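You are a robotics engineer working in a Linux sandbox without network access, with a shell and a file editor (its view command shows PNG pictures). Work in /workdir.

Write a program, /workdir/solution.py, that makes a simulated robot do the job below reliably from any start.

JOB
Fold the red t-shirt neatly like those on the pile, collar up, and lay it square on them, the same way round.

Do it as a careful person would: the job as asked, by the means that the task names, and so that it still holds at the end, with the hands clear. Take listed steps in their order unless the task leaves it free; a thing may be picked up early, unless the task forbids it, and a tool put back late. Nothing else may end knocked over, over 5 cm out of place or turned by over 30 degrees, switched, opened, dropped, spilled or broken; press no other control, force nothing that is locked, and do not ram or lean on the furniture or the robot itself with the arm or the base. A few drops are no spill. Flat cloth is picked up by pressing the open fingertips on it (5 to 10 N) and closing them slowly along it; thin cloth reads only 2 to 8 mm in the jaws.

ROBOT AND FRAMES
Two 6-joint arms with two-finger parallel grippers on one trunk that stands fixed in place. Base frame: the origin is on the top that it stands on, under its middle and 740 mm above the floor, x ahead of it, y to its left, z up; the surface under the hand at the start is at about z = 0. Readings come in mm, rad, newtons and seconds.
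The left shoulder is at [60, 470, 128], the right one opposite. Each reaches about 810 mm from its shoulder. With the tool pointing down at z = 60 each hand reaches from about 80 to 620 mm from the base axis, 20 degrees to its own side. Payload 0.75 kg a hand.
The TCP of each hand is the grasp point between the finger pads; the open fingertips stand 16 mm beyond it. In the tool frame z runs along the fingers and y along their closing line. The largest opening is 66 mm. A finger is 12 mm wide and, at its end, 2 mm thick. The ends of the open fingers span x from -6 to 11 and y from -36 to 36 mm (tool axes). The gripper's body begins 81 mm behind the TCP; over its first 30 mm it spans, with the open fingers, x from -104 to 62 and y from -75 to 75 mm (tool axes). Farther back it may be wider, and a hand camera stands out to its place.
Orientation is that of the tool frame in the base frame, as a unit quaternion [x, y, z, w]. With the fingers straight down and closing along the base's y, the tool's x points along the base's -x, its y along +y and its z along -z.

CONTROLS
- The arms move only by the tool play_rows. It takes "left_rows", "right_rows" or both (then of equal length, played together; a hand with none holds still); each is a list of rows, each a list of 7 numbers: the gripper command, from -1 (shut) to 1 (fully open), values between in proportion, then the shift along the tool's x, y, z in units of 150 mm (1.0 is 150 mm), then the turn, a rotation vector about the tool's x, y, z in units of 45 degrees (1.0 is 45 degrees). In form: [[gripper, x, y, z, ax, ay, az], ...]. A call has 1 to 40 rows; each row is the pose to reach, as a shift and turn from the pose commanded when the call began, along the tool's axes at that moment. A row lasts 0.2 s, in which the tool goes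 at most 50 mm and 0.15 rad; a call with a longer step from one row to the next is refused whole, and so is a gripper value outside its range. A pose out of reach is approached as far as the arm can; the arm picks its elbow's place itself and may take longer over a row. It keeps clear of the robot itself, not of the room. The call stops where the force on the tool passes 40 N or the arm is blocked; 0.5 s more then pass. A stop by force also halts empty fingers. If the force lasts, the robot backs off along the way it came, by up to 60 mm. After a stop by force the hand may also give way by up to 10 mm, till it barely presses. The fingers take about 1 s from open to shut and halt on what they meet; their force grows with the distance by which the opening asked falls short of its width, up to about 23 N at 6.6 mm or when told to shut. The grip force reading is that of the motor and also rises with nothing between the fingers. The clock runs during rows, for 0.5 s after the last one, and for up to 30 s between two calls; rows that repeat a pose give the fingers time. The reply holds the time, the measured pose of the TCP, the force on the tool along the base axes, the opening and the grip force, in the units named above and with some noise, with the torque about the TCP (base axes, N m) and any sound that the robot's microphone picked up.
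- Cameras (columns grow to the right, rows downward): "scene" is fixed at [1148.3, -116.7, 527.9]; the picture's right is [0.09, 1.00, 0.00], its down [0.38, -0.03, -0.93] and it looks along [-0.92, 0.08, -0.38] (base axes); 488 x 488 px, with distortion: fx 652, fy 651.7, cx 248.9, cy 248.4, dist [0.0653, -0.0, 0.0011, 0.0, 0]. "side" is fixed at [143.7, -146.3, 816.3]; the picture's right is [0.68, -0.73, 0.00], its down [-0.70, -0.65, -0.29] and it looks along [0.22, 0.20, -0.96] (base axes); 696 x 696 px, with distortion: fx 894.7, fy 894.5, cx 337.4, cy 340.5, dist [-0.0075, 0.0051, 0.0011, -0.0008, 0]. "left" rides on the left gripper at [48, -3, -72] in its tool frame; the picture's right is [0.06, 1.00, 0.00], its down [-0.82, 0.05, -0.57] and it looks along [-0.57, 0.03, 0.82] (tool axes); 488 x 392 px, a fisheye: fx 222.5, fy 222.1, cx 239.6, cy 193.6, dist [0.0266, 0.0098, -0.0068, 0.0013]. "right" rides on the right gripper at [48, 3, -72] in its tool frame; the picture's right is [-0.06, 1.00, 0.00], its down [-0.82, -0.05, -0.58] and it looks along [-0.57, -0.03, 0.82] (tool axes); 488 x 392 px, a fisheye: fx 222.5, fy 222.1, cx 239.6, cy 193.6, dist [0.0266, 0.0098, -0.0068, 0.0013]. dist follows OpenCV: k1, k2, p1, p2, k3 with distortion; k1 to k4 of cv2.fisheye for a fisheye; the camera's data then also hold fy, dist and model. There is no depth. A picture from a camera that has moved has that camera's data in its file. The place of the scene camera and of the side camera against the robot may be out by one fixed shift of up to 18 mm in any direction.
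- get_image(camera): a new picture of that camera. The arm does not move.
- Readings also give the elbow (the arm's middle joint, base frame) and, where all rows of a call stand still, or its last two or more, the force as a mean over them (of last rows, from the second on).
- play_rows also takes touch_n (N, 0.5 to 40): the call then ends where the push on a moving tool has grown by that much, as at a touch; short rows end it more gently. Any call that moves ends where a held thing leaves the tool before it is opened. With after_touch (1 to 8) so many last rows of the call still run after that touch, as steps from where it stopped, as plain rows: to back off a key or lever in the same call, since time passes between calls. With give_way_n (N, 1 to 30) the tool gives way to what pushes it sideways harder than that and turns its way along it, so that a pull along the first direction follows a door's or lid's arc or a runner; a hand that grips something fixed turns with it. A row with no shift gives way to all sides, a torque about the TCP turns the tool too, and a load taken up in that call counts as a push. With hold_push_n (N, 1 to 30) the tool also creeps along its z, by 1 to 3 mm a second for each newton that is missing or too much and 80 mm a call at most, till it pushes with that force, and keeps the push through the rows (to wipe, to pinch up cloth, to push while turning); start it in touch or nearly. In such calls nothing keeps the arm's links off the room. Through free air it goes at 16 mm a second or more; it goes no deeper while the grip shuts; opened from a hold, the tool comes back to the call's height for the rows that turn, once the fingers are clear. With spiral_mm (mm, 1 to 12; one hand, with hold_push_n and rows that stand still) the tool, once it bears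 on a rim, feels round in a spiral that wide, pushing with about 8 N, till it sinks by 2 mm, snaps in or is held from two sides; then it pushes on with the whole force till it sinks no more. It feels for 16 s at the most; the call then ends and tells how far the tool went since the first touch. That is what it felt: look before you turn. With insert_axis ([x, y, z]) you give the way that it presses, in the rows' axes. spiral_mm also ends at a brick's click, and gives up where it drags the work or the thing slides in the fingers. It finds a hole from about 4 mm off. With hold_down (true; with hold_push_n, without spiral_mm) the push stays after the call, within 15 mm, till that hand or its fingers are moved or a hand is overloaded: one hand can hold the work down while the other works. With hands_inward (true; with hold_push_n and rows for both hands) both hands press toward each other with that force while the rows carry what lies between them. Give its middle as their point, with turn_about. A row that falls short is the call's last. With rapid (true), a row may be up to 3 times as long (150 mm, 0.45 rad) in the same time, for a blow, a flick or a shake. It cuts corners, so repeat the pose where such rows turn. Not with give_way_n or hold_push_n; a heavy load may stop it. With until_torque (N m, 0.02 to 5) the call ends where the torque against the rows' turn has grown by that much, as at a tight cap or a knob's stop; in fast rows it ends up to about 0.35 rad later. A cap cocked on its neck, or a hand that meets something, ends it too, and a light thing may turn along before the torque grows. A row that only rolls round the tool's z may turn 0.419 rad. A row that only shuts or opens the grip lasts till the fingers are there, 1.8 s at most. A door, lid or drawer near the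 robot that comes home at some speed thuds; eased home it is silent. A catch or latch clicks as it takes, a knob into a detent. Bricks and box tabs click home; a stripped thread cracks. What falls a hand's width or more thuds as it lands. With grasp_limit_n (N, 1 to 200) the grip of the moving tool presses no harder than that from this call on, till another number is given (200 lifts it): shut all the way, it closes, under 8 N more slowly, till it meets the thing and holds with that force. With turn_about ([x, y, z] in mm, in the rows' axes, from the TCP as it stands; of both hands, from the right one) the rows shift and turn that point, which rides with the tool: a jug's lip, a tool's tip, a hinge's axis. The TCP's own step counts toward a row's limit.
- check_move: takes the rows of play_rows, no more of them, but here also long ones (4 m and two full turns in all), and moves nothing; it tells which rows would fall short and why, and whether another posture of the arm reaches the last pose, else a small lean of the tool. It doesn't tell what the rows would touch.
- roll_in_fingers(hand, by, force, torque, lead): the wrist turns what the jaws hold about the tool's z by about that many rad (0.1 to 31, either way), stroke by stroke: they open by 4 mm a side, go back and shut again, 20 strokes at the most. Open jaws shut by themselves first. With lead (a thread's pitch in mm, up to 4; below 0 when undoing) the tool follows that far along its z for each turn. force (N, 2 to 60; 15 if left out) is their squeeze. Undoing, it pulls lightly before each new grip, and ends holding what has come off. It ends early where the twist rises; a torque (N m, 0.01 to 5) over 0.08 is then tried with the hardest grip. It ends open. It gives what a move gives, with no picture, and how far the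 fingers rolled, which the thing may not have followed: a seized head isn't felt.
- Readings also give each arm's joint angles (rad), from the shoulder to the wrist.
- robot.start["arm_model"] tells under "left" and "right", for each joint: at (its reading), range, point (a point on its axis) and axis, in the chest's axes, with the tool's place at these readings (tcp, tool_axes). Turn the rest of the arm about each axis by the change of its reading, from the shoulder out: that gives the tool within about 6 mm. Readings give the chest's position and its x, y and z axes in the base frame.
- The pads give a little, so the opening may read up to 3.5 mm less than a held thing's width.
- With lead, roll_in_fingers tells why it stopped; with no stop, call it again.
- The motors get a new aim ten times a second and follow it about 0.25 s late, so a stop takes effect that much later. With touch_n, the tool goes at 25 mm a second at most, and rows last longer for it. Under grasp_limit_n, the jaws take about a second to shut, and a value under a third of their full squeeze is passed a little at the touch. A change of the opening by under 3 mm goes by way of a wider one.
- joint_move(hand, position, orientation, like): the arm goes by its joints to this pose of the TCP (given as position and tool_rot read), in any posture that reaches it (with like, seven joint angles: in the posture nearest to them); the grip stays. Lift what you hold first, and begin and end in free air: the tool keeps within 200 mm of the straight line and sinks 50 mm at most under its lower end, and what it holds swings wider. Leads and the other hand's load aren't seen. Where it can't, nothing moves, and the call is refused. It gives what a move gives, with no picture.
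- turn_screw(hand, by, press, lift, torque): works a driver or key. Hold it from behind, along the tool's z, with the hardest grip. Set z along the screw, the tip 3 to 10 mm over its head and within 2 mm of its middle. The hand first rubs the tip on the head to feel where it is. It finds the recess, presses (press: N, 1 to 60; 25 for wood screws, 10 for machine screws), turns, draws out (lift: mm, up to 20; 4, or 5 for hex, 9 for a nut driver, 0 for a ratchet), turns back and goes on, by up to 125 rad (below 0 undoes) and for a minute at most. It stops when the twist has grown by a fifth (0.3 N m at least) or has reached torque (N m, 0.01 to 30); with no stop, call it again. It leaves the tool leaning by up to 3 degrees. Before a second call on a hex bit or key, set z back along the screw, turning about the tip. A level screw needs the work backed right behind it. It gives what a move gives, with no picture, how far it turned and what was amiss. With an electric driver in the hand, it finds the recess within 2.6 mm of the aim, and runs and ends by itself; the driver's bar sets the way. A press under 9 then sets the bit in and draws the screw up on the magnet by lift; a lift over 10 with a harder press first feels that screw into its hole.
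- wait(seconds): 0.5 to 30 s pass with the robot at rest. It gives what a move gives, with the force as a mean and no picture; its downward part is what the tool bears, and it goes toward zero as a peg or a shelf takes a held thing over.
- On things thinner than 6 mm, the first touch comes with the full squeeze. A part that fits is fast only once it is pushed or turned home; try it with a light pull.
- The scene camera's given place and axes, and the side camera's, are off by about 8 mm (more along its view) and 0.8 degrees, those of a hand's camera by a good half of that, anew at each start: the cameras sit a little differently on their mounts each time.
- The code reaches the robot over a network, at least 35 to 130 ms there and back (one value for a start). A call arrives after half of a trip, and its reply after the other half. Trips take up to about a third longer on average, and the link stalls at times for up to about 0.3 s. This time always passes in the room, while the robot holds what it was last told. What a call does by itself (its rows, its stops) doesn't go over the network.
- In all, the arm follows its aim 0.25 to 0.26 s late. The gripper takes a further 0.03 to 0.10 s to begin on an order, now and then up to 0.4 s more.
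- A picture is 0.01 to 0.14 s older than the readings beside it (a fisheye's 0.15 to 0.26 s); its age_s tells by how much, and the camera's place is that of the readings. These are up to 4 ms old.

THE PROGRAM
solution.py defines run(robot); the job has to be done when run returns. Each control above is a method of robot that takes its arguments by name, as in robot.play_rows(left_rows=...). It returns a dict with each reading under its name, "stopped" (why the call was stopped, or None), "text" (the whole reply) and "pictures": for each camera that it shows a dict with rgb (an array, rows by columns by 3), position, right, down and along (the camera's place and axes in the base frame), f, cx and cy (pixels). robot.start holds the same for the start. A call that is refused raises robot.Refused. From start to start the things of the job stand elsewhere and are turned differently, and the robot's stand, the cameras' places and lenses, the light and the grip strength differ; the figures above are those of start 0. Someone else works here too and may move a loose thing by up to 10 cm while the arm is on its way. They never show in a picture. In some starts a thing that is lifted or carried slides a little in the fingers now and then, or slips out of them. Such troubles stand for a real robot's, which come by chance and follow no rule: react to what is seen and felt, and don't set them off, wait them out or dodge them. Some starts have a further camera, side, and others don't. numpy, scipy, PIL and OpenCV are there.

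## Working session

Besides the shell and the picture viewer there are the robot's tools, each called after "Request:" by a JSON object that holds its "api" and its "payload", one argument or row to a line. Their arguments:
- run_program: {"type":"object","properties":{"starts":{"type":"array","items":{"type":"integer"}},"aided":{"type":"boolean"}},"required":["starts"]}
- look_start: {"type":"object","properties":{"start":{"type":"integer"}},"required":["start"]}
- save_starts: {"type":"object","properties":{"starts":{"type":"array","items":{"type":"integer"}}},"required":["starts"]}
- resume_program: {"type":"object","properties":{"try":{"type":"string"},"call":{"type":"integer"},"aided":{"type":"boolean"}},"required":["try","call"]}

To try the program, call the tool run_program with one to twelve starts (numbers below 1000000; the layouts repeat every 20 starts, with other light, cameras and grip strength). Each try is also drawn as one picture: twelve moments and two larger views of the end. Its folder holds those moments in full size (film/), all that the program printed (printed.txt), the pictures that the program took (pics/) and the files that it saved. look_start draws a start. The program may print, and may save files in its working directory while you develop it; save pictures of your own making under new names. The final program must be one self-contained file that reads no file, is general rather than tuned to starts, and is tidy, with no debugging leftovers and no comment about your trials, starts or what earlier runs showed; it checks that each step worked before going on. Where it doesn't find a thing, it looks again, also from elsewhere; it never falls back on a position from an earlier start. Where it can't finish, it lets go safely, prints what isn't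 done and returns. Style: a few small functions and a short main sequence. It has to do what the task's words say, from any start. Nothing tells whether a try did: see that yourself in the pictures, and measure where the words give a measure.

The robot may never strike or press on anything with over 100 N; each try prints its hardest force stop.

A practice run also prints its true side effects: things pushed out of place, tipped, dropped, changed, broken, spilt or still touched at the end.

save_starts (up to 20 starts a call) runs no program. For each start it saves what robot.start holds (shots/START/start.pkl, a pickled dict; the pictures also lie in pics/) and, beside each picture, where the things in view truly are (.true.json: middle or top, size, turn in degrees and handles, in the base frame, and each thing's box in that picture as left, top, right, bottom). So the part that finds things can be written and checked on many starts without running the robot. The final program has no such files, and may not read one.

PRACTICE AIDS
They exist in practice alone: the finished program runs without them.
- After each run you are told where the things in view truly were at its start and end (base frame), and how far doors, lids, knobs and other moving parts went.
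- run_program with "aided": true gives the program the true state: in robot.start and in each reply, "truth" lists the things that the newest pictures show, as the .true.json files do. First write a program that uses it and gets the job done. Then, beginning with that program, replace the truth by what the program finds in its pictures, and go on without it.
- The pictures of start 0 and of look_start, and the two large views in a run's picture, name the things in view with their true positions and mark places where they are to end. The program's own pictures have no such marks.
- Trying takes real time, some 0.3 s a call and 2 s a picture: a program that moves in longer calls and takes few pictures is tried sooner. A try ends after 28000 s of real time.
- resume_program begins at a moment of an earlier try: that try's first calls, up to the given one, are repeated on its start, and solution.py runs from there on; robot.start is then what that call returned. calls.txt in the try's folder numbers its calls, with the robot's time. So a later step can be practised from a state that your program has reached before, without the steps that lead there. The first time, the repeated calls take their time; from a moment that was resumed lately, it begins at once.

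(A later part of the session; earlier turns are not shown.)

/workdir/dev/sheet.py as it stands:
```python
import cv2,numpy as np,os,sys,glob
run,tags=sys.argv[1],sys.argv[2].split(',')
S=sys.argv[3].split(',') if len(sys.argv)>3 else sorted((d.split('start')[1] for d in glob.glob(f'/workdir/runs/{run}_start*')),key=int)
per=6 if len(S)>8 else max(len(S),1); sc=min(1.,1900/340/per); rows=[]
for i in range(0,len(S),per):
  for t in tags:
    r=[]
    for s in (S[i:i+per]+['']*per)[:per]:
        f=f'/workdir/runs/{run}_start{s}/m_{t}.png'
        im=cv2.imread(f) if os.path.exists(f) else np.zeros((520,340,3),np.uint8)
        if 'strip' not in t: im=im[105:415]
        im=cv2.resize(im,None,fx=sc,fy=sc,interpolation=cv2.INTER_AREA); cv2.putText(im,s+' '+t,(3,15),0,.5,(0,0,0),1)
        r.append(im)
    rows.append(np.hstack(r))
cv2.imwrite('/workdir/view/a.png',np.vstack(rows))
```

Request:
{"api": "run_program", "payload": {
  "starts": [8,28,48,19,39,59,2],
  "aided": true
}}

```text
start 8: the program ran to its end; ended at 188 s after 78 calls; force stops 0; side effects: lw pile was pushed out of place; picture: runs/010_start8/film.png
truly, at the start (base frame, mm): red t-shirt middle [266.0, -91.0, 2.0], its own corners (two of the hem, then the upper outer ends) [[538.0, -178.0, 2.0], [435.0, 139.0, 2.0], [79.0, 114.0, 3.0], [235.0, -366.0, 3.0]], the middle of its top edge [73.0, -154.0, 2.0], 100% lying open; folded red t-shirt middle [268.0, 295.0, 31.0], turned 94.0 degrees; folded red t-shirt middle [266.0, 301.0, 10.0], turned 92.0 degrees
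truly, at the end (base frame, mm): red t-shirt middle [266.0, -91.0, 2.0], its own corners (two of the hem, then the upper outer ends) [[538.0, -178.0, 2.0], [435.0, 139.0, 2.0], [79.0, 114.0, 3.0], [235.0, -366.0, 3.0]], the middle of its top edge [73.0, -154.0, 2.0], 100% lying open; folded red t-shirt middle [283.0, 484.0, 31.0], turned 86.0 degrees; folded red t-shirt middle [274.0, 492.0, 10.0], turned 85.0 degrees

start 28: the program ran to its end; ended at 190 s after 78 calls; force stops 0; side effects: lw pile was pushed out of place; picture: runs/010_start28/film.png
truly, at the start (base frame, mm): red t-shirt middle [266.0, -91.0, 2.0], its own corners (two of the hem, then the upper outer ends) [[538.0, -178.0, 2.0], [435.0, 139.0, 2.0], [79.0, 114.0, 3.0], [235.0, -366.0, 3.0]], the middle of its top edge [73.0, -154.0, 2.0], 100% lying open; folded red t-shirt middle [268.0, 295.0, 31.0], turned 94.0 degrees; folded red t-shirt middle [266.0, 301.0, 10.0], turned 92.0 degrees
truly, at the end (base frame, mm): red t-shirt middle [266.0, -91.0, 2.0], its own corners (two of the hem, then the upper outer ends) [[538.0, -178.0, 2.0], [435.0, 139.0, 2.0], [79.0, 114.0, 3.0], [235.0, -366.0, 3.0]], the middle of its top edge [73.0, -154.0, 2.0], 100% lying open; folded red t-shirt middle [297.0, 496.0, 31.0], turned 84.0 degrees; folded red t-shirt middle [291.0, 499.0, 10.0], turned 82.0 degrees

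start 48: the program ran to its end; ended at 189 s after 78 calls; force stops 0; side effects: lw pile was pushed out of place; picture: runs/010_start48/film.png
truly, at the start (base frame, mm): red t-shirt middle [266.0, -91.0, 2.0], its own corners (two of the hem, then the upper outer ends) [[538.0, -178.0, 2.0], [435.0, 139.0, 2.0], [79.0, 114.0, 3.0], [235.0, -366.0, 3.0]], the middle of its top edge [73.0, -154.0, 2.0], 100% lying open; folded red t-shirt middle [268.0, 295.0, 31.0], turned 94.0 degrees; folded red t-shirt middle [266.0, 301.0, 10.0], turned 92.0 degrees
truly, at the end (base frame, mm): red t-shirt middle [266.0, -91.0, 2.0], its own corners (two of the hem, then the upper outer ends) [[538.0, -178.0, 2.0], [435.0, 139.0, 2.0], [79.0, 114.0, 3.0], [235.0, -366.0, 3.0]], the middle of its top edge [73.0, -154.0, 2.0], 100% lying open; folded red t-shirt middle [291.0, 492.0, 31.0], turned 85.0 degrees; folded red t-shirt middle [284.0, 498.0, 10.0], turned 84.0 degrees

start 19: the program ran to its end; ended at 176 s after 72 calls; force stops 0; side effects: lw pile was pushed out of place; picture: runs/010_start19/film.png
truly, at the start (base frame, mm): red t-shirt middle [287.0, -149.0, 2.0], its own corners (two of the hem, then the upper outer ends) [[546.0, -269.0, 2.0], [483.0, 58.0, 2.0], [127.0, 77.0, 3.0], [222.0, -418.0, 3.0]], the middle of its top edge [88.0, -187.0, 2.0], 100% lying open; folded red t-shirt middle [313.0, 364.0, 31.0], turned 95.0 degrees; folded red t-shirt middle [311.0, 370.0, 10.0], turned 92.0 degrees
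truly, at the end (base frame, mm): red t-shirt middle [287.0, -149.0, 2.0], its own corners (two of the hem, then the upper outer ends) [[546.0, -269.0, 2.0], [483.0, 58.0, 2.0], [127.0, 77.0, 3.0], [222.0, -418.0, 3.0]], the middle of its top edge [88.0, -187.0, 2.0], 100% lying open; folded red t-shirt middle [331.0, 505.0, 31.0], turned 81.0 degrees; folded red t-shirt middle [322.0, 496.0, 10.0], turned 78.0 degrees

start 39: the program ran to its end; ended at 175 s after 72 calls; force stops 0; side effects: lw pile was pushed out of place; picture: runs/010_start39/film.png
truly, at the start (base frame, mm): red t-shirt middle [287.0, -149.0, 2.0], its own corners (two of the hem, then the upper outer ends) [[546.0, -269.0, 2.0], [483.0, 58.0, 2.0], [127.0, 77.0, 3.0], [222.0, -418.0, 3.0]], the middle of its top edge [88.0, -187.0, 2.0], 100% lying open; folded red t-shirt middle [313.0, 364.0, 31.0], turned 95.0 degrees; folded red t-shirt middle [311.0, 370.0, 10.0], turned 92.0 degrees
truly, at the end (base frame, mm): red t-shirt middle [287.0, -149.0, 2.0], its own corners (two of the hem, then the upper outer ends) [[546.0, -269.0, 2.0], [483.0, 58.0, 2.0], [127.0, 77.0, 3.0], [222.0, -418.0, 3.0]], the middle of its top edge [88.0, -187.0, 2.0], 100% lying open; folded red t-shirt middle [304.0, 491.0, 31.0], turned 84.0 degrees; folded red t-shirt middle [294.0, 498.0, 10.0], turned 84.0 degrees

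start 59: the program ran to its end; ended at 176 s after 72 calls; force stops 0; side effects: lw pile was pushed out of place; picture: runs/010_start59/film.png
truly, at the start (base frame, mm): red t-shirt middle [287.0, -149.0, 2.0], its own corners (two of the hem, then the upper outer ends) [[546.0, -269.0, 2.0], [483.0, 58.0, 2.0], [127.0, 77.0, 3.0], [222.0, -418.0, 3.0]], the middle of its top edge [88.0, -187.0, 2.0], 100% lying open; folded red t-shirt middle [313.0, 364.0, 31.0], turned 95.0 degrees; folded red t-shirt middle [311.0, 370.0, 10.0], turned 92.0 degrees
truly, at the end (base frame, mm): red t-shirt middle [287.0, -149.0, 2.0], its own corners (two of the hem, then the upper outer ends) [[546.0, -269.0, 2.0], [483.0, 58.0, 2.0], [127.0, 77.0, 3.0], [222.0, -418.0, 3.0]], the middle of its top edge [88.0, -187.0, 2.0], 100% lying open; folded red t-shirt middle [304.0, 490.0, 31.0], turned 83.0 degrees; folded red t-shirt middle [295.0, 488.0, 10.0], turned 82.0 degrees

start 2: the program ran to its end; ended at 130 s after 60 calls; force stops 1, the hardest at 40 N; side effects: none; picture: runs/010_start2/film.png
truly, at the start (base frame, mm): red t-shirt middle [244.0, 203.0, 2.0], its own corners (two of the hem, then the upper outer ends) [[-11.0, 331.0, 2.0], [42.0, 2.0, 2.0], [397.0, -28.0, 3.0], [317.0, 470.0, 3.0]], the middle of its top edge [444.0, 235.0, 2.0], 100% lying open; folded red t-shirt middle [242.0, -248.0, 31.0], turned -66.0 degrees; folded red t-shirt middle [244.0, -258.0, 10.0], turned -69.0 degrees
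truly, at the end (base frame, mm): red t-shirt middle [244.0, 203.0, 2.0], its own corners (two of the hem, then the upper outer ends) [[-11.0, 331.0, 2.0], [42.0, 2.0, 2.0], [397.0, -28.0, 3.0], [317.0, 470.0, 3.0]], the middle of its top edge [444.0, 235.0, 2.0], 100% lying open; folded red t-shirt middle [230.0, -222.0, 31.0], turned -62.0 degrees; folded red t-shirt middle [233.0, -233.0, 10.0], turned -60.0 degrees
```

```bash
cd /workdir && for d in runs/010_start*; do echo $d; grep -E "PUSH|variant|unseen" $d/log.txt; done; grep -n -B3 -A3 "force" runs/010_start2/log.txt | cut -c1-250 | head -40
```

```text
runs/010_start19
variant 2
PUSH 90 156.0 -5 -1 28 14 -> err [ 12. -10.] -5 low [ 0. -1.] 0 at [318. 510.] None
PUSH -90 240 -35 1 25 14 -> err [-3.  9.] 0 low [5. 2.] 1 at [231. 301.] None
PUSH 90 240 40 -1 28 14 -> err [15. -8.] -6 low [ 1. -9.] -2 at [326. 514.] None
PUSH -90 240 -55 1 25 14 -> err [25. 17.] 1 low [-11.  10.] 5 at [225. 308.] None
PUSH 90 240 60 -1 28 14 -> err [20. -6.] -6 low [-14.  -9.] -4 at [359. 501.] None
PUSH -90 200 25 1 25 14 -> err [4. 1.] 3 low [-13.   5.] -3 at [385. 306.] None
PUSH 90 200 -22 -1 28 14 -> err [ 13. -11.] -5 low [-12.  -7.] 0 at [360. 490.] None
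PUSH -90 150 -45 1 25 14 -> err [-7.  9.] -1 low [-6.  2.] 2 at [295. 371.] None
PUSH 90 150 51 -1 28 14 -> err [ 9. -4.] -8 low [-9. -9.] -3 at [366. 498.] None
PUSH 180 40 0 -1 28 14 -> err [4. 2.] -1 low [ -7. -10.] -3 at [331. 505.] None
runs/010_start2
variant 0
PUSH 90 50 0 -1 28 8 -> err [  1. -23.] 0 low [1. 8.] -3 at [ 252. -273.] None
PUSH -90 50 0 1 25 8 -> err [ 0. 50.] 0 low [1. 8.] -3 at [ 252. -273.] STOP
PUSH 90 50 0 -1 28 14 -> err [  1. -14.] -1 low [1. 7.] -2 at [ 266. -306.] None
PUSH -90 50 0 1 25 14 -> err [-1. -5.] 4 low [2. 9.] -3 at [ 245. -255.] None
PUSH 90 50 0 -1 28 14 -> err [  0. -14.] -1 low [2. 8.] -2 at [ 261. -287.] None
PUSH -90 50 0 1 12 14 -> err [-1. -3.] 3 low [3. 9.] -1 at [ 239. -239.] None
PUSH 90 50 0 -1 28 25 -> err [  1. -17.] -3 low [3. 1.] 0 at [ 254. -268.] None
PUSH -90 50 0 1 12 25 -> err [ 1. -2.] 2 low [ 3. 11.] 2 at [ 230. -222.] None
runs/010_start28
variant 2
PUSH 0 70 0 1 25 14 -> err [-7.  2.] 0 low [-9.  6.] -1 at [331. 301.] None
PUSH 90 219.0 -4 -1 28 14 -> err [ 9. -8.] -4 low [-6.  3.] 1 at [332. 512.] None
PUSH -90 240 -35 1 25 14 -> err [3. 6.] 1 low [-2.  2.] 0 at [251. 295.] None
PUSH 90 240 38 -1 28 14 -> err [ 1. -8.] -4 low [-5.  2.] -1 at [329. 510.] None
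PUSH -90 240 -55 1 25 14 -> err [12.  6.] 1 low [-8.  4.] 0 at [220. 306.] None
PUSH 90 240 58 -1 28 14 -> err [  1. -12.] -5 low [-8. -4.] -2 at [332. 495.] None
PUSH -90 200 25 1 25 14 -> err [5. 4.] 2 low [-9.  5.] -1 at [361. 304.] None
PUSH 90 200 -22 -1 28 14 -> err [ 10. -11.] -4 low [-9. -8.] 1 at [333. 488.] None
PUSH -90 150 -45 1 25 14 -> err [-1. 12.] 1 low [-4.  1.] 0 at [276. 366.] None
PUSH 90 150 48 -1 28 14 -> err [ 3. -7.] -4 low [-6.  1.] -2 at [338. 492.] None
PUSH 180 40 0 -1 28 14 -> err [-1.  1.] -2 low [-6.  2.] -2 at [297. 496.] None
runs/010_start39
variant 2
PUSH 90 156.0 -5 -1 28 14 -> err [ 8. -7.] -4 low [-0.  5.] 0 at [314. 513.] None
PUSH -90 240 -35 1 25 14 -> err [-7.  8.] 0 low [ 4. -0.] 0 at [227. 304.] None
PUSH 90 240 39 -1 28 14 -> err [ 7. -7.] -5 low [-0.  3.] 0 at [312. 519.] None
PUSH -90 240 -55 1 25 14 -> err [33.  8.] 1 low [-6.  4.] -1 at [211. 300.] None
PUSH 90 240 59 -1 28 14 -> err [10. -7.] -5 low [-9.  0.] -1 at [334. 493.] None
PUSH -90 200 25 1 25 14 -> err [-1.  4.] 0 low [-9.  2.] 0 at [357. 300.] None
PUSH 90 200 -20 -1 28 14 -> err [ 6. -7.] -4 low [-8.  4.] 0 at [328. 489.] None
PUSH -90 150 -45 1 25 14 -> err [ 5. 10.] 0 low [-6.  0.] 0 at [273. 361.] None
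PUSH 90 150 49 -1 28 14 -> err [ 5. -7.] -5 low [-10.   5.] 0 at [338. 486.] None
PUSH 180 40 0 -1 28 14 -> err [6. 2.] -1 low [-11.   6.] 0 at [304. 491.] None
runs/010_start48
variant 2
PUSH 0 70 0 1 25 14 -> err [-3.  1.] 1 low [-7.  6.] -2 at [335. 301.] None
PUSH 90 219.0 -5 -1 28 14 -> err [10. -9.] -4 low [-3.  2.] 0 at [335. 511.] None
PUSH -90 240 -35 1 25 14 -> err [-2.  5.] 1 low [ 1. -2.] 0 at [250. 296.] None
PUSH 90 240 38 -1 28 14 -> err [ 4. -8.] -4 low [-4. -6.] -2 at [331. 511.] None
PUSH -90 240 -55 1 25 14 -> err [12.  5.] 1 low [-3.  3.] 1 at [221. 307.] None
PUSH 90 240 58 -1 28 14 -> err [ -0. -10.] -4 low [-5.  4.] -1 at [332. 498.] None
PUSH -90 200 25 1 25 14 -> err [-0.  6.] 1 low [-4.  4.] 0 at [359. 307.] None
PUSH 90 200 -22 -1 28 14 -> err [ 6. -9.] -4 low [-4.  3.] 0 at [327. 493.] None
PUSH -90 150 -45 1 25 14 -> err [ 7. 12.] 2 low [-4.  1.] 0 at [275. 365.] None
PUSH 90 150 47 -1 28 14 -> err [-0. -9.] -4 low [-8.  4.] -1 at [333. 490.] None
PUSH 180 40 0 -1 28 14 -> err [-2. -1.] -1 low [-7.  5.] -1 at [291. 492.] None
runs/010_start59
variant 2
PUSH 90 156.0 -5 -1 28 14 -> err [ 7. -7.] -4 low [-0.  5.] 0 at [313. 513.] None
PUSH -90 240 -35 1 25 14 -> err [-7. 10.] 0 low [ 4. -0.] 0 at [227. 305.] None
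PUSH 90 240 39 -1 28 14 -> err [ 4. -6.] -5 low [1. 3.] 1 at [309. 521.] None
PUSH -90 240 -55 1 25 14 -> err [36.  9.] 1 low [-13.   5.] 1 at [211. 300.] None
PUSH 90 240 59 -1 28 14 -> err [ 7. -6.] -5 low [-14.  -6.] -1 at [331. 494.] None
PUSH -90 200 25 1 25 14 -> err [-1.  3.] 0 low [-14.   3.] 0 at [355. 300.] None
PUSH 90 200 -20 -1 28 14 -> err [ 6. -7.] -5 low [-13.   2.] 1 at [326. 489.] None
PUSH -90 150 -45 1 25 14 -> err [ 8. 15.] 0 low [-12.  -2.] 0 at [275. 363.] None
PUSH 90 150 50 -1 28 14 -> err [  6. -11.] -6 low [-14.  -3.] -1 at [342. 484.] None
PUSH 180 40 0 -1 28 14 -> err [2. 2.] -1 low [-9. -3.] -1 at [304. 490.] None
runs/010_start8
variant 1
PUSH 0 70 0 1 15 12 -> err [-3. -1.] -1 low [-9.  5.] 0 at [335. 299.] None
PUSH 90 221.0 -3 -1 22 12 -> err [ 5. -9.] -4 low [-8.  7.] 1 at [334. 511.] None
PUSH -90 240 -35 1 15 12 -> err [-3.  1.] 1 low [-2.  1.] 0 at [246. 294.] None
PUSH 90 240 38 -1 22 12 -> err [ 0. -7.] -4 low [-6.  7.] 1 at [323. 510.] None
PUSH -90 240 -55 1 15 12 -> err [16. -3.] 1 low [-7.  6.] 0 at [208. 298.] None
PUSH 90 240 58 -1 22 12 -> err [-0. -5.] -4 low [-8.  6.] 0 at [319. 494.] None
PUSH -90 200 25 1 15 12 -> err [3. 5.] 1 low [-9.  5.] 0 at [349. 303.] None
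PUSH 90 200 -22 -1 22 12 -> err [ 5. -8.] -3 low [-9.  7.] 0 at [316. 490.] None
PUSH -90 150 -45 1 15 12 -> err [13. -1.] 1 low [-6.  3.] 0 at [261. 348.] None
PUSH 90 150 47 -1 22 12 -> err [ 4. -3.] -5 low [-11.   7.] 1 at [323. 479.] None
PUSH 180 40 0 -1 22 12 -> err [-0.  2.] 1 low [-10.   7.] -1 at [283. 484.] None
19-PUSH 90 50 0 -1 28 8 -> err [  1. -23.] 0 low [1. 8.] -3 at [ 252. -273.] None
20-t=32.0 real=36 | r [ 310. -399.  121.] e=[2. 0. 6.] F=[ 2. -1.  2.] w=66.0  
21-t=33.6 real=38 | r [ 309. -396.   23.] e=[0. 3. 0.] F=[-0. -1. 13.] w=65.4  
22:t=35.1 real=39 | r [ 307. -391.   24.] e=[ 31. -65.   1.] F=[-2.  1. -0.] w=66.0 stopped in row 5 (right hand): the force on the tool passed its limit at 40 N (the readings are from after the stop); the commanded pose is now the measured one 
23-t=37.0 real=41 | r [ 321. -427.  118.] e=[-1. -4. -6.] F=[-0.  0. -5.] w=66.0  
24-t=41.2 real=45 | l [249. 271. 219.] e=[-1.  1. -1.] F=[-3.  3. -3.] w=66.1 | r [ 166. -258.  328.] e=[-1. -2.  5.] F=[-3. -4. -5.] w=66.0  
25-PUSH -90 50 0 1 25 8 -> err [ 0. 50.] 0 low [1. 8.] -3 at [ 252. -273.] STOP
```

```bash
cd /workdir && python3 dev/sheet.py 009 1strip,9done 3,13,9,12,5,19 && for s in 3 13 9 12 5 19; do grep -E "plan|stage|MEAS|PILE done" runs/009_start$s/log.txt | cut -c1-260; echo; done
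```

```text
!plan 0.1 -1 ('left', 'right') [ 0. -5.  0.  5.]
MEAS 2pile [327.  395.8] -9.1 [205.9 173.5] [47 77 93 91]
!stage 2.0 [334. 392.] [340. 200.]
MEAS 3pile [309.5 210.7] -5.7 [204.4 172.3] [62 77 93 95]
PILE staged [('shirt', [298.0, -44.0, 9.0], None, 28.0), ('top', [313.0, 208.0, 31.0], 83.0, None), ('low', [314.0, 218.0, 10.0], 81.0, None)]
MEAS 1strip [314.3 -49.1] -28.3 [438.6 149.9] [ 49  49 188 167]
MEAS 8laid [314.4 215.7] -5.5 [222.3 175. ] [32 71 89 34]
MEAS 9done [341.8 393.6] -10.7 [221.6 173.1] [33 71 87 39]
PILE done [('shirt', [361.0, 396.0, 59.0], None, 90.0), ('top', [343.0, 387.0, 31.0], 80.0, None), ('low', [346.0, 396.0, 10.0], 77.0, None)]

!plan 0.6 -1 ('left', 'right') [ 0.  0.  0. 15.]
MEAS 2pile [333.6 446.8] 1.7 [206.7 174.2] [53 77 92 92]
!stage 2.5 [329. 444.] [280. 240.]
MEAS 3pile [324.1 247. ] 7.0 [207.  173.6] [56 77 90 79]
PILE staged [('shirt', [293.0, -45.0, 8.0], None, 24.0), ('top', [319.0, 246.0, 31.0], 96.0, None), ('low', [316.0, 247.0, 10.0], 94.0, None)]
MEAS 1strip [313.9 -55.4] -27.6 [443.6 162.5] [ 60  68 195 193]
MEAS 8laid [339.5 249.9] 6.4 [226.3 172.1] [52 67 32 51]
MEAS 9done [332.6 442.9] 5.5 [227.5 166.1] [36 67 72 38]
PILE done [('shirt', [335.0, 447.0, 59.0], None, 85.0), ('top', [317.0, 440.0, 31.0], 92.0, None), ('low', [317.0, 445.0, 10.0], 90.0, None)]

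!plan 0.0 -1 ('left', 'right') [0. 0. 0. 0.]
MEAS 2pile [348.9 397.2] -19.4 [208.3 173.6] [31 74 87 87]
!stage 2.2 [344. 394.] [340. 180.]
MEAS 3pile [310.1 195.9] -14.7 [204.7 172.6] [50 75 89 90]
PILE staged [('shirt', [292.0, -50.0, 8.0], None, 25.0), ('top', [302.0, 194.0, 31.0], 75.0, None), ('low', [306.0, 198.0, 10.0], 72.0, None)]
MEAS 1strip [315.7 -55.3] -28.4 [440.7 160.8] [ 59  74 192 189]
MEAS 8laid [319.5 189.7] -12.4 [233.4 181.9] [26 75 40 79]
MEAS 9done [365.  381.6] -17.3 [235.1 183.7] [18 73 54 77]
PILE done [('shirt', [378.0, 372.0, 58.0], None, 84.0), ('top', [351.0, 386.0, 31.0], 71.0, None), ('low', [356.0, 386.0, 10.0], 68.0, None)]

!plan 0.0 1 ('right', 'left') [0. 0. 0. 0.]
MEAS 2pile [398.8 409.2] 3.5 [205.8 173.4] [47 77 91 92]
!stage 2.5 [394. 402.] [300. 220.]
MEAS 3pile [385.3 231.4] 7.7 [209.6 173. ] [31 78 89 94]
PILE staged [('shirt', [288.0, -81.0, 8.0], None, 27.0), ('top', [379.0, 225.0, 31.0], 98.0, None), ('low', [376.0, 222.0, 10.0], 96.0, None)]
MEAS 1strip [308.9 -66.3] 26.9 [434.3 152.2] [ 51  69 177 177]
MEAS 8laid [396. 244.] 9.3 [227.7 179. ] [38 73 97 27]
MEAS 9done [385.8 402.4] 4.9 [223.6 178.4] [ 33  75 101  29]
PILE done [('shirt', [391.0, 393.0, 58.0], None, 80.0), ('top', [373.0, 385.0, 31.0], 94.0, None), ('low', [370.0, 388.0, 10.0], 91.0, None)]

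!plan 0.0 1 ('right', 'left') [0. 0. 0. 0.]
MEAS 2pile [306.8 461.1] -28.2 [211.  174.2] [20 69 85 82]
!stage 5.0 [308. 460.] [280. 220.]
MEAS 3pile [231.1 257.8] -23.7 [204.9 172.6] [51 70 87 86]
PILE staged [('shirt', [292.0, -69.0, 7.0], None, 25.0), ('top', [227.0, 258.0, 31.0], 65.0, None), ('low', [231.0, 255.0, 10.0], 63.0, None)]
MEAS 1strip [307.9 -61.8] 27.0 [432.9 163.5] [ 59  65 191 194]
MEAS 8laid [246.7 257.8] -25.8 [218.7 194.3] [19 76 42 49]
MEAS 9done [331.6 452.6] -30.3 [218.8 198. ] [19 72 36 51]
PILE done [('shirt', [337.0, 446.0, 55.0], None, 81.0), ('top', [315.0, 456.0, 31.0], 60.0, None), ('low', [320.0, 453.0, 10.0], 58.0, None)]

!plan 1.3 1 ('left', 'right') [ 10. -10.   0.  15.]
MEAS 2pile [317.1 363.5] 6.0 [209.1 174.2] [35 76 90 87]
!stage 2.3 [313. 364.] [320. 220.]
MEAS 3pile [325.9 217.4] 7.9 [204.8 173.4] [62 78 91 94]
PILE staged [('shirt', [286.0, -41.0, 9.0], None, 30.0), ('top', [318.0, 219.0, 31.0], 96.0, None), ('low', [316.0, 221.0, 10.0], 94.0, None)]
MEAS 1strip [302.4 -53.2] -29.6 [431.7 153.3] [ 51  61 118 182]
MEAS 8laid [347.5 212.5] 5.5 [239.3 184.8] [25 59 37 73]
MEAS 9done [339.5 349.7] 5.6 [242.1 175.8] [17 48 37 48]
PILE done [('shirt', [347.0, 355.0, 59.0], None, 84.0), ('top', [315.0, 355.0, 31.0], 93.0, None), ('low', [313.0, 359.0, 10.0], 91.0, None)]
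```

View /workdir/view/a.png

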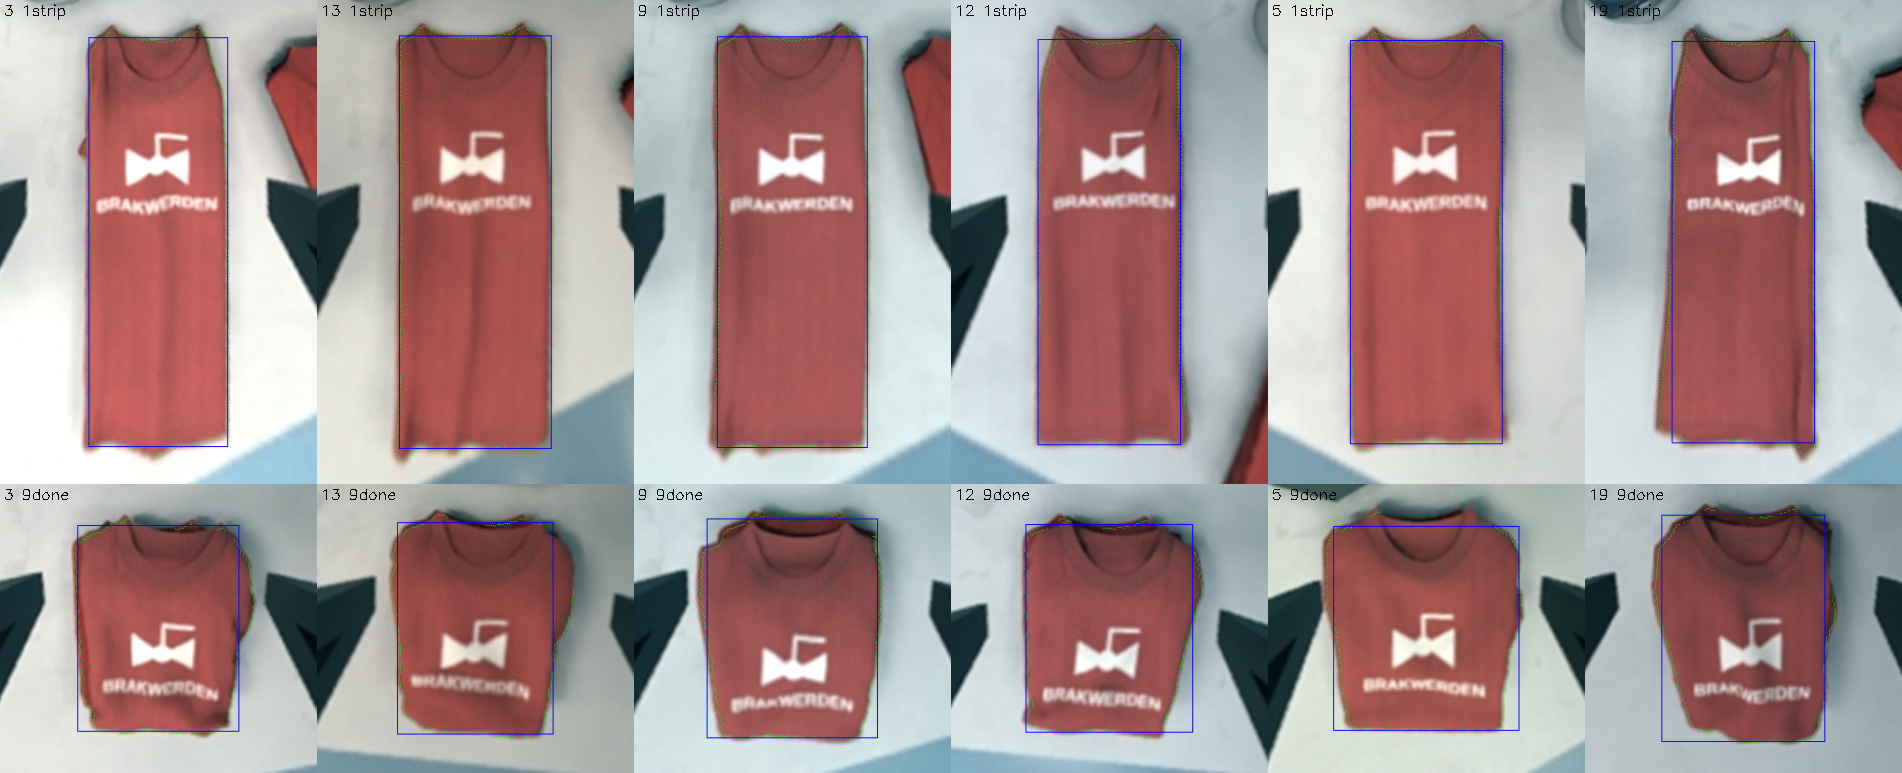

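View /workdir/runs/009_start12/film.png

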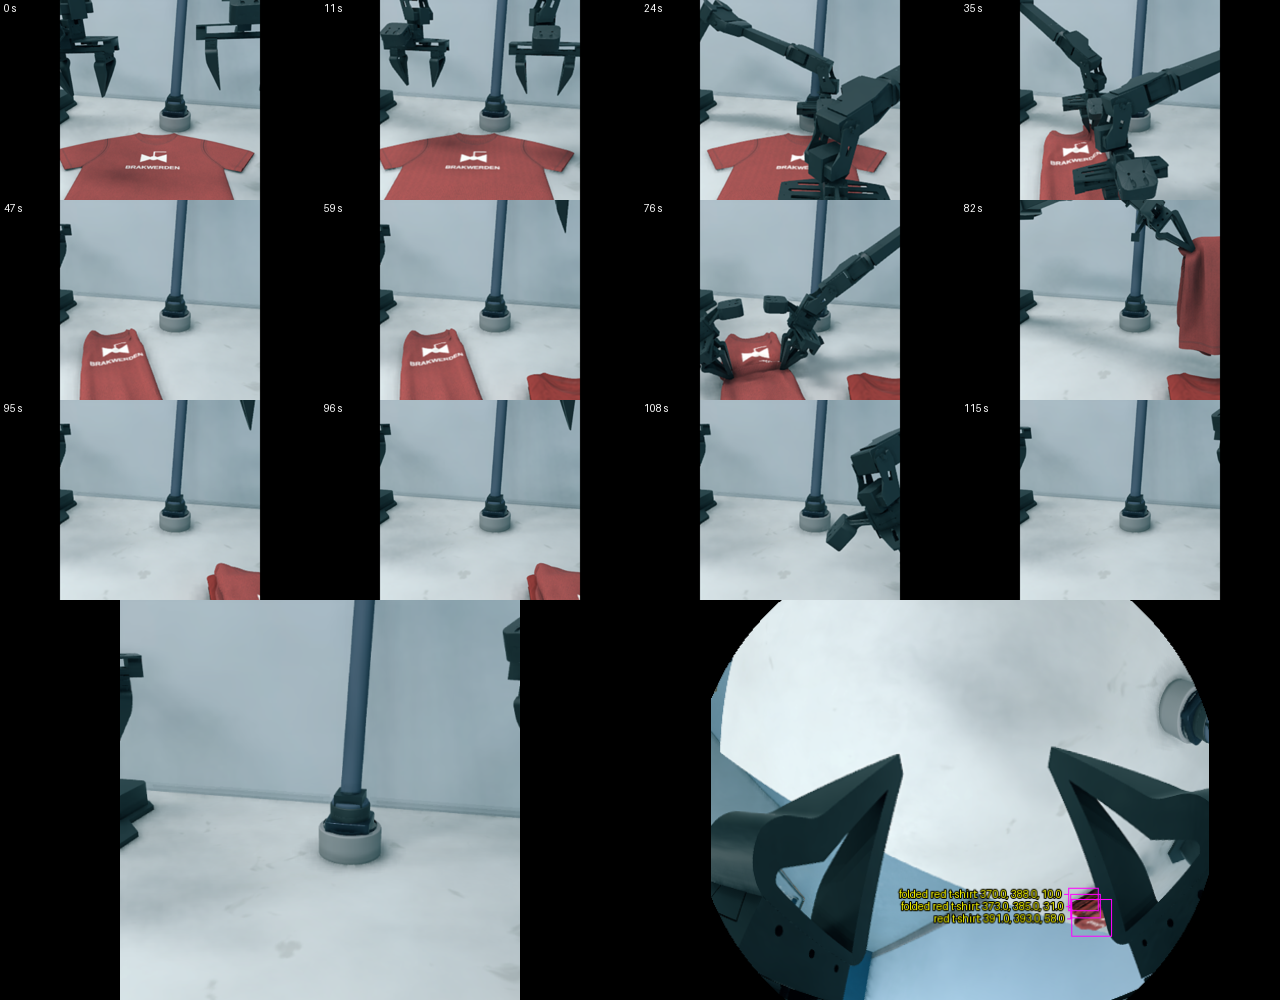

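```bash
cd /workdir && for s in 0 1 6 17 7 2; do echo == $s; grep -E "plan|stage|PILE|reach" runs/009_start$s/log.txt | cut -c1-330; done; echo; cut -c1-200 runs/009_start12/log.txt
```

```text
== 0
!plan 2.0 1 ('right', 'left') [  0.   0. -10.  25.]
PILE before [('shirt', [295.0, -74.0, 7.0], None, 26.0), ('top', [392.0, 313.0, 31.0], 102.0, None), ('low', [389.0, 315.0, 10.0], 99.0, None)]
!stage 5.3 [392. 313.] [340. 220.]
PILE staged [('shirt', [295.0, -74.0, 7.0], None, 26.0), ('top', [394.0, 231.0, 31.0], 106.0, None), ('low', [392.0, 232.0, 10.0], 104.0, None)]
t=85.9 real=487 | l [455. 325.  91.] e=[-17.  -1.   8.] F=[-5.  0.  0.] w=2.7 | r [477. 180.  89.] e=[-31.  -7.  17.] F=[-11. -11.   7.] w=2.9  ['right hand out of reach, approached as far as the arm can: row 19 (row 19: joint 2 at its end (1 is at the shoulder); short by 13.0 mm and 0.0 rad)']
t=87.8 real=511 | l [464. 328.  92.] e=[-37.  -8.   5.] F=[-6.  1. -1.] w=16.7 | r [481. 179.  94.] e=[-55. -17.  17.] F=[-8. -8.  8.] w=16.9  ['right hand out of reach, approached as far as the arm can: row 1 (row 1: joint 2 at its end (1 is at the shoulder); short by 7.0 mm and 0.017 rad)']
t=90.2 real=522 | l [475. 328. 162.] e=[ 149.  119. -178.] F=[ 1. -1. -4.] w=16.7 | r [494. 180. 182.] e=[244. 450. -38.] F=[-12. -13.  14.] w=16.9  ['right hand out of reach, approached as far as the arm can: row 1 (row 1: joint 2 at its end (1 is at the shoulder); short by 4.0 mm and 0.087 rad)']
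PILE laid [('shirt', [391.0, 245.0, 57.0], None, 85.0), ('top', [394.0, 231.0, 31.0], 106.0, None), ('low', [392.0, 232.0, 10.0], 104.0, None)]
t=96.1 real=531 | l [459. 141. 150.] e=[ 53.  50. 127.] F=[ 8. -6. 11.] w=66.0  ['left hand out of reach, approached as far as the arm can: row 1 (row 1: the arm would meet the other arm; short by 7.0 mm and 0.017 rad)']
PILE done [('shirt', [391.0, 245.0, 57.0], None, 85.0), ('top', [394.0, 231.0, 31.0], 106.0, None), ('low', [392.0, 232.0, 10.0], 104.0, None)]
== 1
!plan 0.0 1 ('right', 'left') [0. 0. 0. 0.]
PILE before [('shirt', [283.0, -74.0, 7.0], None, 25.0), ('top', [340.0, 459.0, 31.0], 119.0, None), ('low', [338.0, 470.0, 10.0], 116.0, None)]
!stage 7.4 [340. 459.] [300. 180.]
PILE staged [('shirt', [283.0, -74.0, 7.0], None, 25.0), ('top', [420.0, 268.0, 31.0], 138.0, None), ('low', [421.0, 273.0, 10.0], 136.0, None)]
PILE laid [('shirt', [382.0, 222.0, 52.0], None, 84.0), ('top', [420.0, 268.0, 31.0], 138.0, None), ('low', [421.0, 273.0, 10.0], 136.0, None)]
PILE done [('shirt', [404.0, 472.0, 52.0], None, 84.0), ('top', [447.0, 511.0, 31.0], 135.0, None), ('low', [447.0, 511.0, 10.0], 132.0, None)]
== 6
!plan 0.2 -1 ('left', 'right') [ 0.  0.  0. 10.]
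PILE before [('shirt', [289.0, -44.0, 8.0], None, 25.0), ('top', [319.0, 549.0, 31.0], 71.0, None), ('low', [324.0, 555.0, 10.0], 69.0, None)]
!stage 3.7 [319. 549.] [340. 180.]
PILE staged [('shirt', [289.0, -44.0, 8.0], None, 25.0), ('top', [323.0, 190.0, 31.0], 75.0, None), ('low', [328.0, 192.0, 10.0], 72.0, None)]
PILE laid [('shirt', [345.0, 188.0, 58.0], None, 84.0), ('top', [324.0, 191.0, 31.0], 76.0, None), ('low', [329.0, 193.0, 10.0], 74.0, None)]
PILE done [('shirt', [412.0, 505.0, 58.0], None, 83.0), ('top', [393.0, 515.0, 31.0], 55.0, None), ('low', [400.0, 510.0, 10.0], 52.0, None)]
== 17
!plan 2.0 -1 ('right', 'left') [  0.   0. -10.  25.]
PILE before [('shirt', [281.0, -62.0, 8.0], None, 29.0), ('top', [369.0, 534.0, 31.0], 98.0, None), ('low', [367.0, 537.0, 10.0], 96.0, None)]
!stage 3.5 [369. 534.] [280. 200.]
PILE staged [('shirt', [281.0, -62.0, 8.0], None, 29.0), ('top', [408.0, 249.0, 31.0], 132.0, None), ('low', [409.0, 255.0, 10.0], 130.0, None)]
PILE laid [('shirt', [361.0, 226.0, 55.0], None, 87.0), ('top', [409.0, 249.0, 31.0], 133.0, None), ('low', [409.0, 255.0, 10.0], 130.0, None)]
PILE done [('shirt', [446.0, 554.0, 55.0], None, 86.0), ('top', [499.0, 550.0, 31.0], 114.0, None), ('low', [495.0, 548.0, 10.0], 111.0, None)]
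== 7
!plan 2.0 -1 ('left', 'right') [ 0.  0. 10. 25.]
PILE before [('shirt', [291.0, -51.0, 9.0], None, 28.0), ('top', [346.0, 432.0, 31.0], 83.0, None), ('low', [349.0, 447.0, 10.0], 80.0, None)]
!stage 2.4 [346. 432.] [320. 220.]
PILE staged [('shirt', [291.0, -51.0, 9.0], None, 28.0), ('top', [320.0, 220.0, 31.0], 88.0, None), ('low', [321.0, 227.0, 10.0], 85.0, None)]
PILE laid [('shirt', [327.0, 228.0, 56.0], None, 87.0), ('top', [320.0, 220.0, 31.0], 88.0, None), ('low', [321.0, 227.0, 10.0], 85.0, None)]
PILE done [('shirt', [351.0, 433.0, 55.0], None, 87.0), ('top', [344.0, 425.0, 31.0], 83.0, None), ('low', [344.0, 433.0, 10.0], 81.0, None)]
== 2
!plan 0.6 1 ('left', 'right') [  0.   0.   0. -15.]
PILE before [('shirt', [325.0, 75.0, 8.0], None, 27.0), ('top', [242.0, -248.0, 31.0], -66.0, None), ('low', [244.0, -258.0, 10.0], -69.0, None)]
!stage 6.3 [ 242. -248.] [ 280. -200.]
PILE staged [('shirt', [325.0, 75.0, 8.0], None, 27.0), ('top', [241.0, -247.0, 31.0], -65.0, None), ('low', [244.0, -256.0, 10.0], -68.0, None)]
PILE laid [('shirt', [215.0, -258.0, 55.0], None, 82.0), ('top', [241.0, -247.0, 31.0], -65.0, None), ('low', [244.0, -256.0, 10.0], -68.0, None)]
PILE done [('shirt', [215.0, -258.0, 55.0], None, 82.0), ('top', [241.0, -247.0, 31.0], -65.0, None), ('low', [244.0, -256.0, 10.0], -68.0, None)]

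t=1.4 real=1 | l [298. 132. 250.] e=[-2.  2.  0.] F=[-4.  4. -4.] w=66.0 | r [ 303. -128.  245.] e=[ 3.  2. -5.] F=[6. 7. 2.] w=66.2  
survey left 136 0.19 [ 6.5  4.1 -6.6] [ 2.9 -3.6  0.6] [ 9.  12.4]
survey right 159 0.33 [6.4 0.4 4.7] [ 4.1  1.1 -2.2] [-1.8  4.8]
t=4.9 real=6 | l [285. 188. 339.] e=[ 5. -2. -1.] F=[ 4. -5.  5.] w=66.0 | r [ 277. -192.  343.] e=[-3. -2.  3.] F=[4. 4. 5.] w=66.2  
survey left 173 0.16 [ 0.6 -1.2  1. ] [-0.8 -0.2  0.1] [-0.1 -3.7]
survey right 161 0.25 [0.9 0.8 0. ] [ 0.7  0.3 -0.5] [-3.1  2.3]
t=7.0 real=10 | l [397. 191. 193.] e=[-3.  1.  3.] F=[-5.  5. -2.] w=66.0 | r [ 398. -192.  195.] e=[-2. -2.  5.] F=[-6. -4. -1.] w=66.2  
survey left 156 0.18 [ 0.  -2.8  1.1] [ 0.  -0.5  0.3] [-1.5 -2. ]
survey right 149 0.24 [-0.3  0.9  0.2] [0.1 0.3 0. ] [-0.1 -0.8]
t=10.7 real=15 | l [202. 149. 195.] e=[ 2. -1. -5.] F=[ 3. -8.  2.] w=66.0 | r [ 203. -148.  192.] e=[ 3.  2. -8.] F=[3. 6. 1.] w=66.2  
survey left 148 0.34 [-0.1  0.8 -1.3] [-0.1  0.5 -0.2] [ 0.3 -0.6]
survey right 128 0.38 [-0.2 -1.1  0.1] [ 0.2 -0.  -0.1] [0.3 0.6]
layout 12 place error [ 5.9 10. ] -0.7
!plan 0.0 1 ('right', 'left') [0. 0. 0. 0.]
t=14.8 real=21 | r [113.  53.  72.] e=[-1.  2.  9.] F=[-0.  0.  3.] w=53.2 | l [475. 118.  69.] e=[-0. -2.  6.] F=[ 2. -1.  3.] w=52.3  
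t=16.2 real=24 | r [113.  50.  21.] e=[-1. -1.  0.] F=[0. 2. 3.] w=53.2 | l [474. 120.  23.] e=[-2. -0.  2.] F=[-0. -0.  3.] w=52.3  
t=18.1 real=45 | r [113.  52.  16.] e=[-1.  1. -5.] F=[-0.  2. 14.] w=52.8 | l [475. 119.  21.] e=[-1. -1.  0.] F=[-4.  4. 10.] w=52.7  
t=23.7 real=123 | r [115.  52.  16.] e=[ 1.  0. -5.] F=[ 1.  2. 10.] w=5.1 | l [475. 120.  21.] e=[ 0. -1.  0.] F=[-1.  1. 10.] w=4.5  
t=28.5 real=173 | r [117. -72. 352.] e=[  2.   7. -13.] F=[ 0.  4. -2.] w=5.1 | l [434.  92. 340.] e=[  5.  -6. -22.] F=[ 1. -2. -1.] w=4.5  
t=35.2 real=236 | r [ 126. -102.   35.] e=[ 2. -6. -3.] F=[-1. -6.  1.] w=5.1 | l [441.  71.  25.] e=[ -3.  -3. -13.] F=[ 8. -9.  4.] w=4.5  
t=36.6 real=252 | r [ 125. -101.   34.] e=[ 0. -5. -3.] F=[-0. -4.  2.] w=19.8 | l [441.  73.  25.] e=[ -3.  -1. -13.] F=[ 3. -4.  2.] w=19.6  
t=37.8 real=260 | r [118. -89.  91.] e=[ -1.  -3. -15.] F=[ 0.  2. -3.] w=19.8 | l [435.  87.  80.] e=[ -3.   3. -26.] F=[ 1. -0. -5.] w=19.7  
t=41.2 real=263 | l [320. 402. 326.] e=[-3.  5.  3.] F=[-0.  1. -4.] w=65.9 | r [ 250. -268.  226.] e=[-0.  2.  6.] F=[4. 4. 1.] w=65.8  
MEAS 2pile [398.8 409.2] 3.5 [205.8 173.4] [47 77 91 92]
PILE before [('shirt', [288.0, -81.0, 8.0], None, 27.0), ('top', [394.0, 402.0, 31.0], 94.0, None), ('low', [392.0, 408.0, 10.0], 91.0, None)]
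!stage 2.5 [394. 402.] [300. 220.]
t=46.7 real=271 | l [447. 542. 124.] e=[ 5. -1.  9.] F=[1. 1. 3.] w=65.9  
t=48.7 real=273 | l [442. 540.  22.] e=[-1. -2. -1.] F=[1. 0. 3.] w=65.9  
t=53.1 real=279 | l [350. 331.  21.] e=[-0. -0. -2.] F=[ 5. -0. -2.] w=65.9  
t=54.9 real=282 | l [344. 369. 118.] e=[-4. -1. -6.] F=[ 0. -1. -4.] w=65.9  
t=59.1 real=285 | l [253. 218. 332.] e=[-1.  1.  4.] F=[-6.  5. -6.] w=65.9 | r [ 250. -272.  225.] e=[ 0. -2.  5.] F=[-1. -1.  1.] w=65.8  
MEAS 3pile [385.3 231.4] 7.7 [209.6 173. ] [31 78 89 94]
PILE staged [('shirt', [288.0, -81.0, 8.0], None, 27.0), ('top', [379.0, 225.0, 31.0], 98.0, None), ('low', [376.0, 222.0, 10.0], 96.0, None)]
t=62.7 real=290 | l [251. 268. 220.] e=[ 1. -2.  0.] F=[ 5. -4.  3.] w=65.9 | r [ 188. -126.  315.] e=[ 2.  0. -5.] F=[-2. -7. -5.] w=65.8  
MEAS 1strip [308.9 -66.3] 26.9 [434.3 152.2] [ 51  69 177 177]
t=67.4 real=294 | l [274.  -9.  70.] e=[-2.  1.  6.] F=[ 2. -1.  4.] w=49.7 | r [ 335. -124.   71.] e=[0. 2. 7.] F=[2. 0. 3.] w=49.7  
t=68.8 real=300 | l [278. -14.  26.] e=[ 2. -4.  4.] F=[ 0. -1.  7.] w=49.7 | r [ 335. -125.   23.] e=[0. 1. 1.] F=[-0. -1.  8.] w=49.7  
t=70.2 real=314 | l [278. -15.  25.] e=[ 2. -5.  4.] F=[-1.  3. 10.] w=49.7 | r [ 336. -124.   23.] e=[1. 2. 1.] F=[ 0. -2. 12.] w=50.0  
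t=75.8 real=405 | l [279. -17.  25.] e=[ 3. -7.  4.] F=[-1.  3.  9.] w=6.2 | r [ 336. -124.   23.] e=[1. 2. 1.] F=[-2. -2. 10.] w=6.9  
t=82.0 real=479 | l [262. 273. 312.] e=[ 2. -3. -5.] F=[ 3. -3.  3.] w=6.0 | r [272. 150. 297.] e=[ -3.  -0. -16.] F=[ -4. -11.  -5.] w=6.6  
SNAP 3hang {'centre': [264.0, 214.0, 202.0], 'top_z': 314.0, 'own_corners': [[289.0, 198.0, 87.0], [275.0, 244.0, 91.0], [251.0, 176.0, 131.0], [267.0, 263.0, 167.0]], 'neck': [242.0, 216.0, 98.0]}
t=87.0 real=557 | l [474. 307.  74.] e=[-7.  1. -7.] F=[-6.  1.  2.] w=6.0 | r [473. 180.  68.] e=[-19.   2.  -4.] F=[-7. -6.  6.] w=6.5  ['right hand out of reach, approached as far as the arm can: r
t=88.0 real=581 | l [476. 308.  74.] e=[-4.  2. -7.] F=[-3.  1.  1.] w=23.1 | r [480. 177.  69.] e=[-12.  -1.  -3.] F=[-1. -2.  5.] w=23.2  
t=88.8 real=593 | l [484. 308.  74.] e=[-31.  -2. -12.] F=[-7.  1.  0.] w=23.2 | r [480. 177.  69.] e=[-47.  -6.  -8.] F=[-4. -5.  5.] w=23.2  ['right hand out of reach, approached as far as the arm c
t=90.3 real=613 | l [495. 308. 144.] e=[-30.  -3. -22.] F=[ 0. -0. -4.] w=23.1 | r [495. 177. 111.] e=[-41.  -7. -41.] F=[ 1.  2. -4.] w=23.7  
t=95.1 real=620 | l [290. 223. 340.] e=[-1.  5.  7.] F=[-5.  5. -7.] w=65.6 | r [ 250. -269.  226.] e=[0. 1. 6.] F=[4. 4. 1.] w=65.8  
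MEAS 8laid [396. 244.] 9.3 [227.7 179. ] [38 73 97 27]
PILE laid [('shirt', [397.0, 234.0, 58.0], None, 80.0), ('top', [379.0, 225.0, 31.0], 98.0, None), ('low', [376.0, 222.0, 10.0], 96.0, None)]
SNAP 8laid {'centre': [397.0, 234.0, 58.0], 'top_z': 80.0, 'own_corners': [[312.0, 203.0, 48.0], [299.0, 251.0, 44.0], [330.0, 186.0, 52.0], [349.0, 271.0, 56.0]], 'neck': [292.0, 225.0, 43.0]}
t=99.8 real=628 | l [382.  93. 113.] e=[-3. -0. -1.] F=[-8. 11. -1.] w=65.6  
t=101.4 real=630 | l [386.  92.  25.] e=[-0. -1.  2.] F=[-1.  1.  2.] w=65.6  
t=105.8 real=712 | l [382. 289.  18.] e=[-1. -4. -4.] F=[ 4. -6. -1.] w=65.6  
t=107.6 real=722 | l [385. 255. 116.] e=[-1.  2. -9.] F=[ 0. -1. -3.] w=65.6  
t=111.8 real=727 | l [301. 398. 335.] e=[2. 3. 3.] F=[ 2.  0. -1.] w=65.6 | r [ 249. -274.  220.] e=[-1. -4.  0.] F=[-2. -2. -3.] w=65.8  
MEAS 9done [385.8 402.4] 4.9 [223.6 178.4] [ 33  75 101  29]
PILE done [('shirt', [391.0, 393.0, 58.0], None, 80.0), ('top', [373.0, 385.0, 31.0], 94.0, None), ('low', [370.0, 388.0, 10.0], 91.0, None)]
t=115.4 real=733 | l [249. 271. 226.] e=[-1.  1.  6.] F=[0. 0. 2.] w=65.6 | r [ 250. -271.  220.] e=[-0. -1. -0.] F=[-3. -3. -2.] w=65.8  
```

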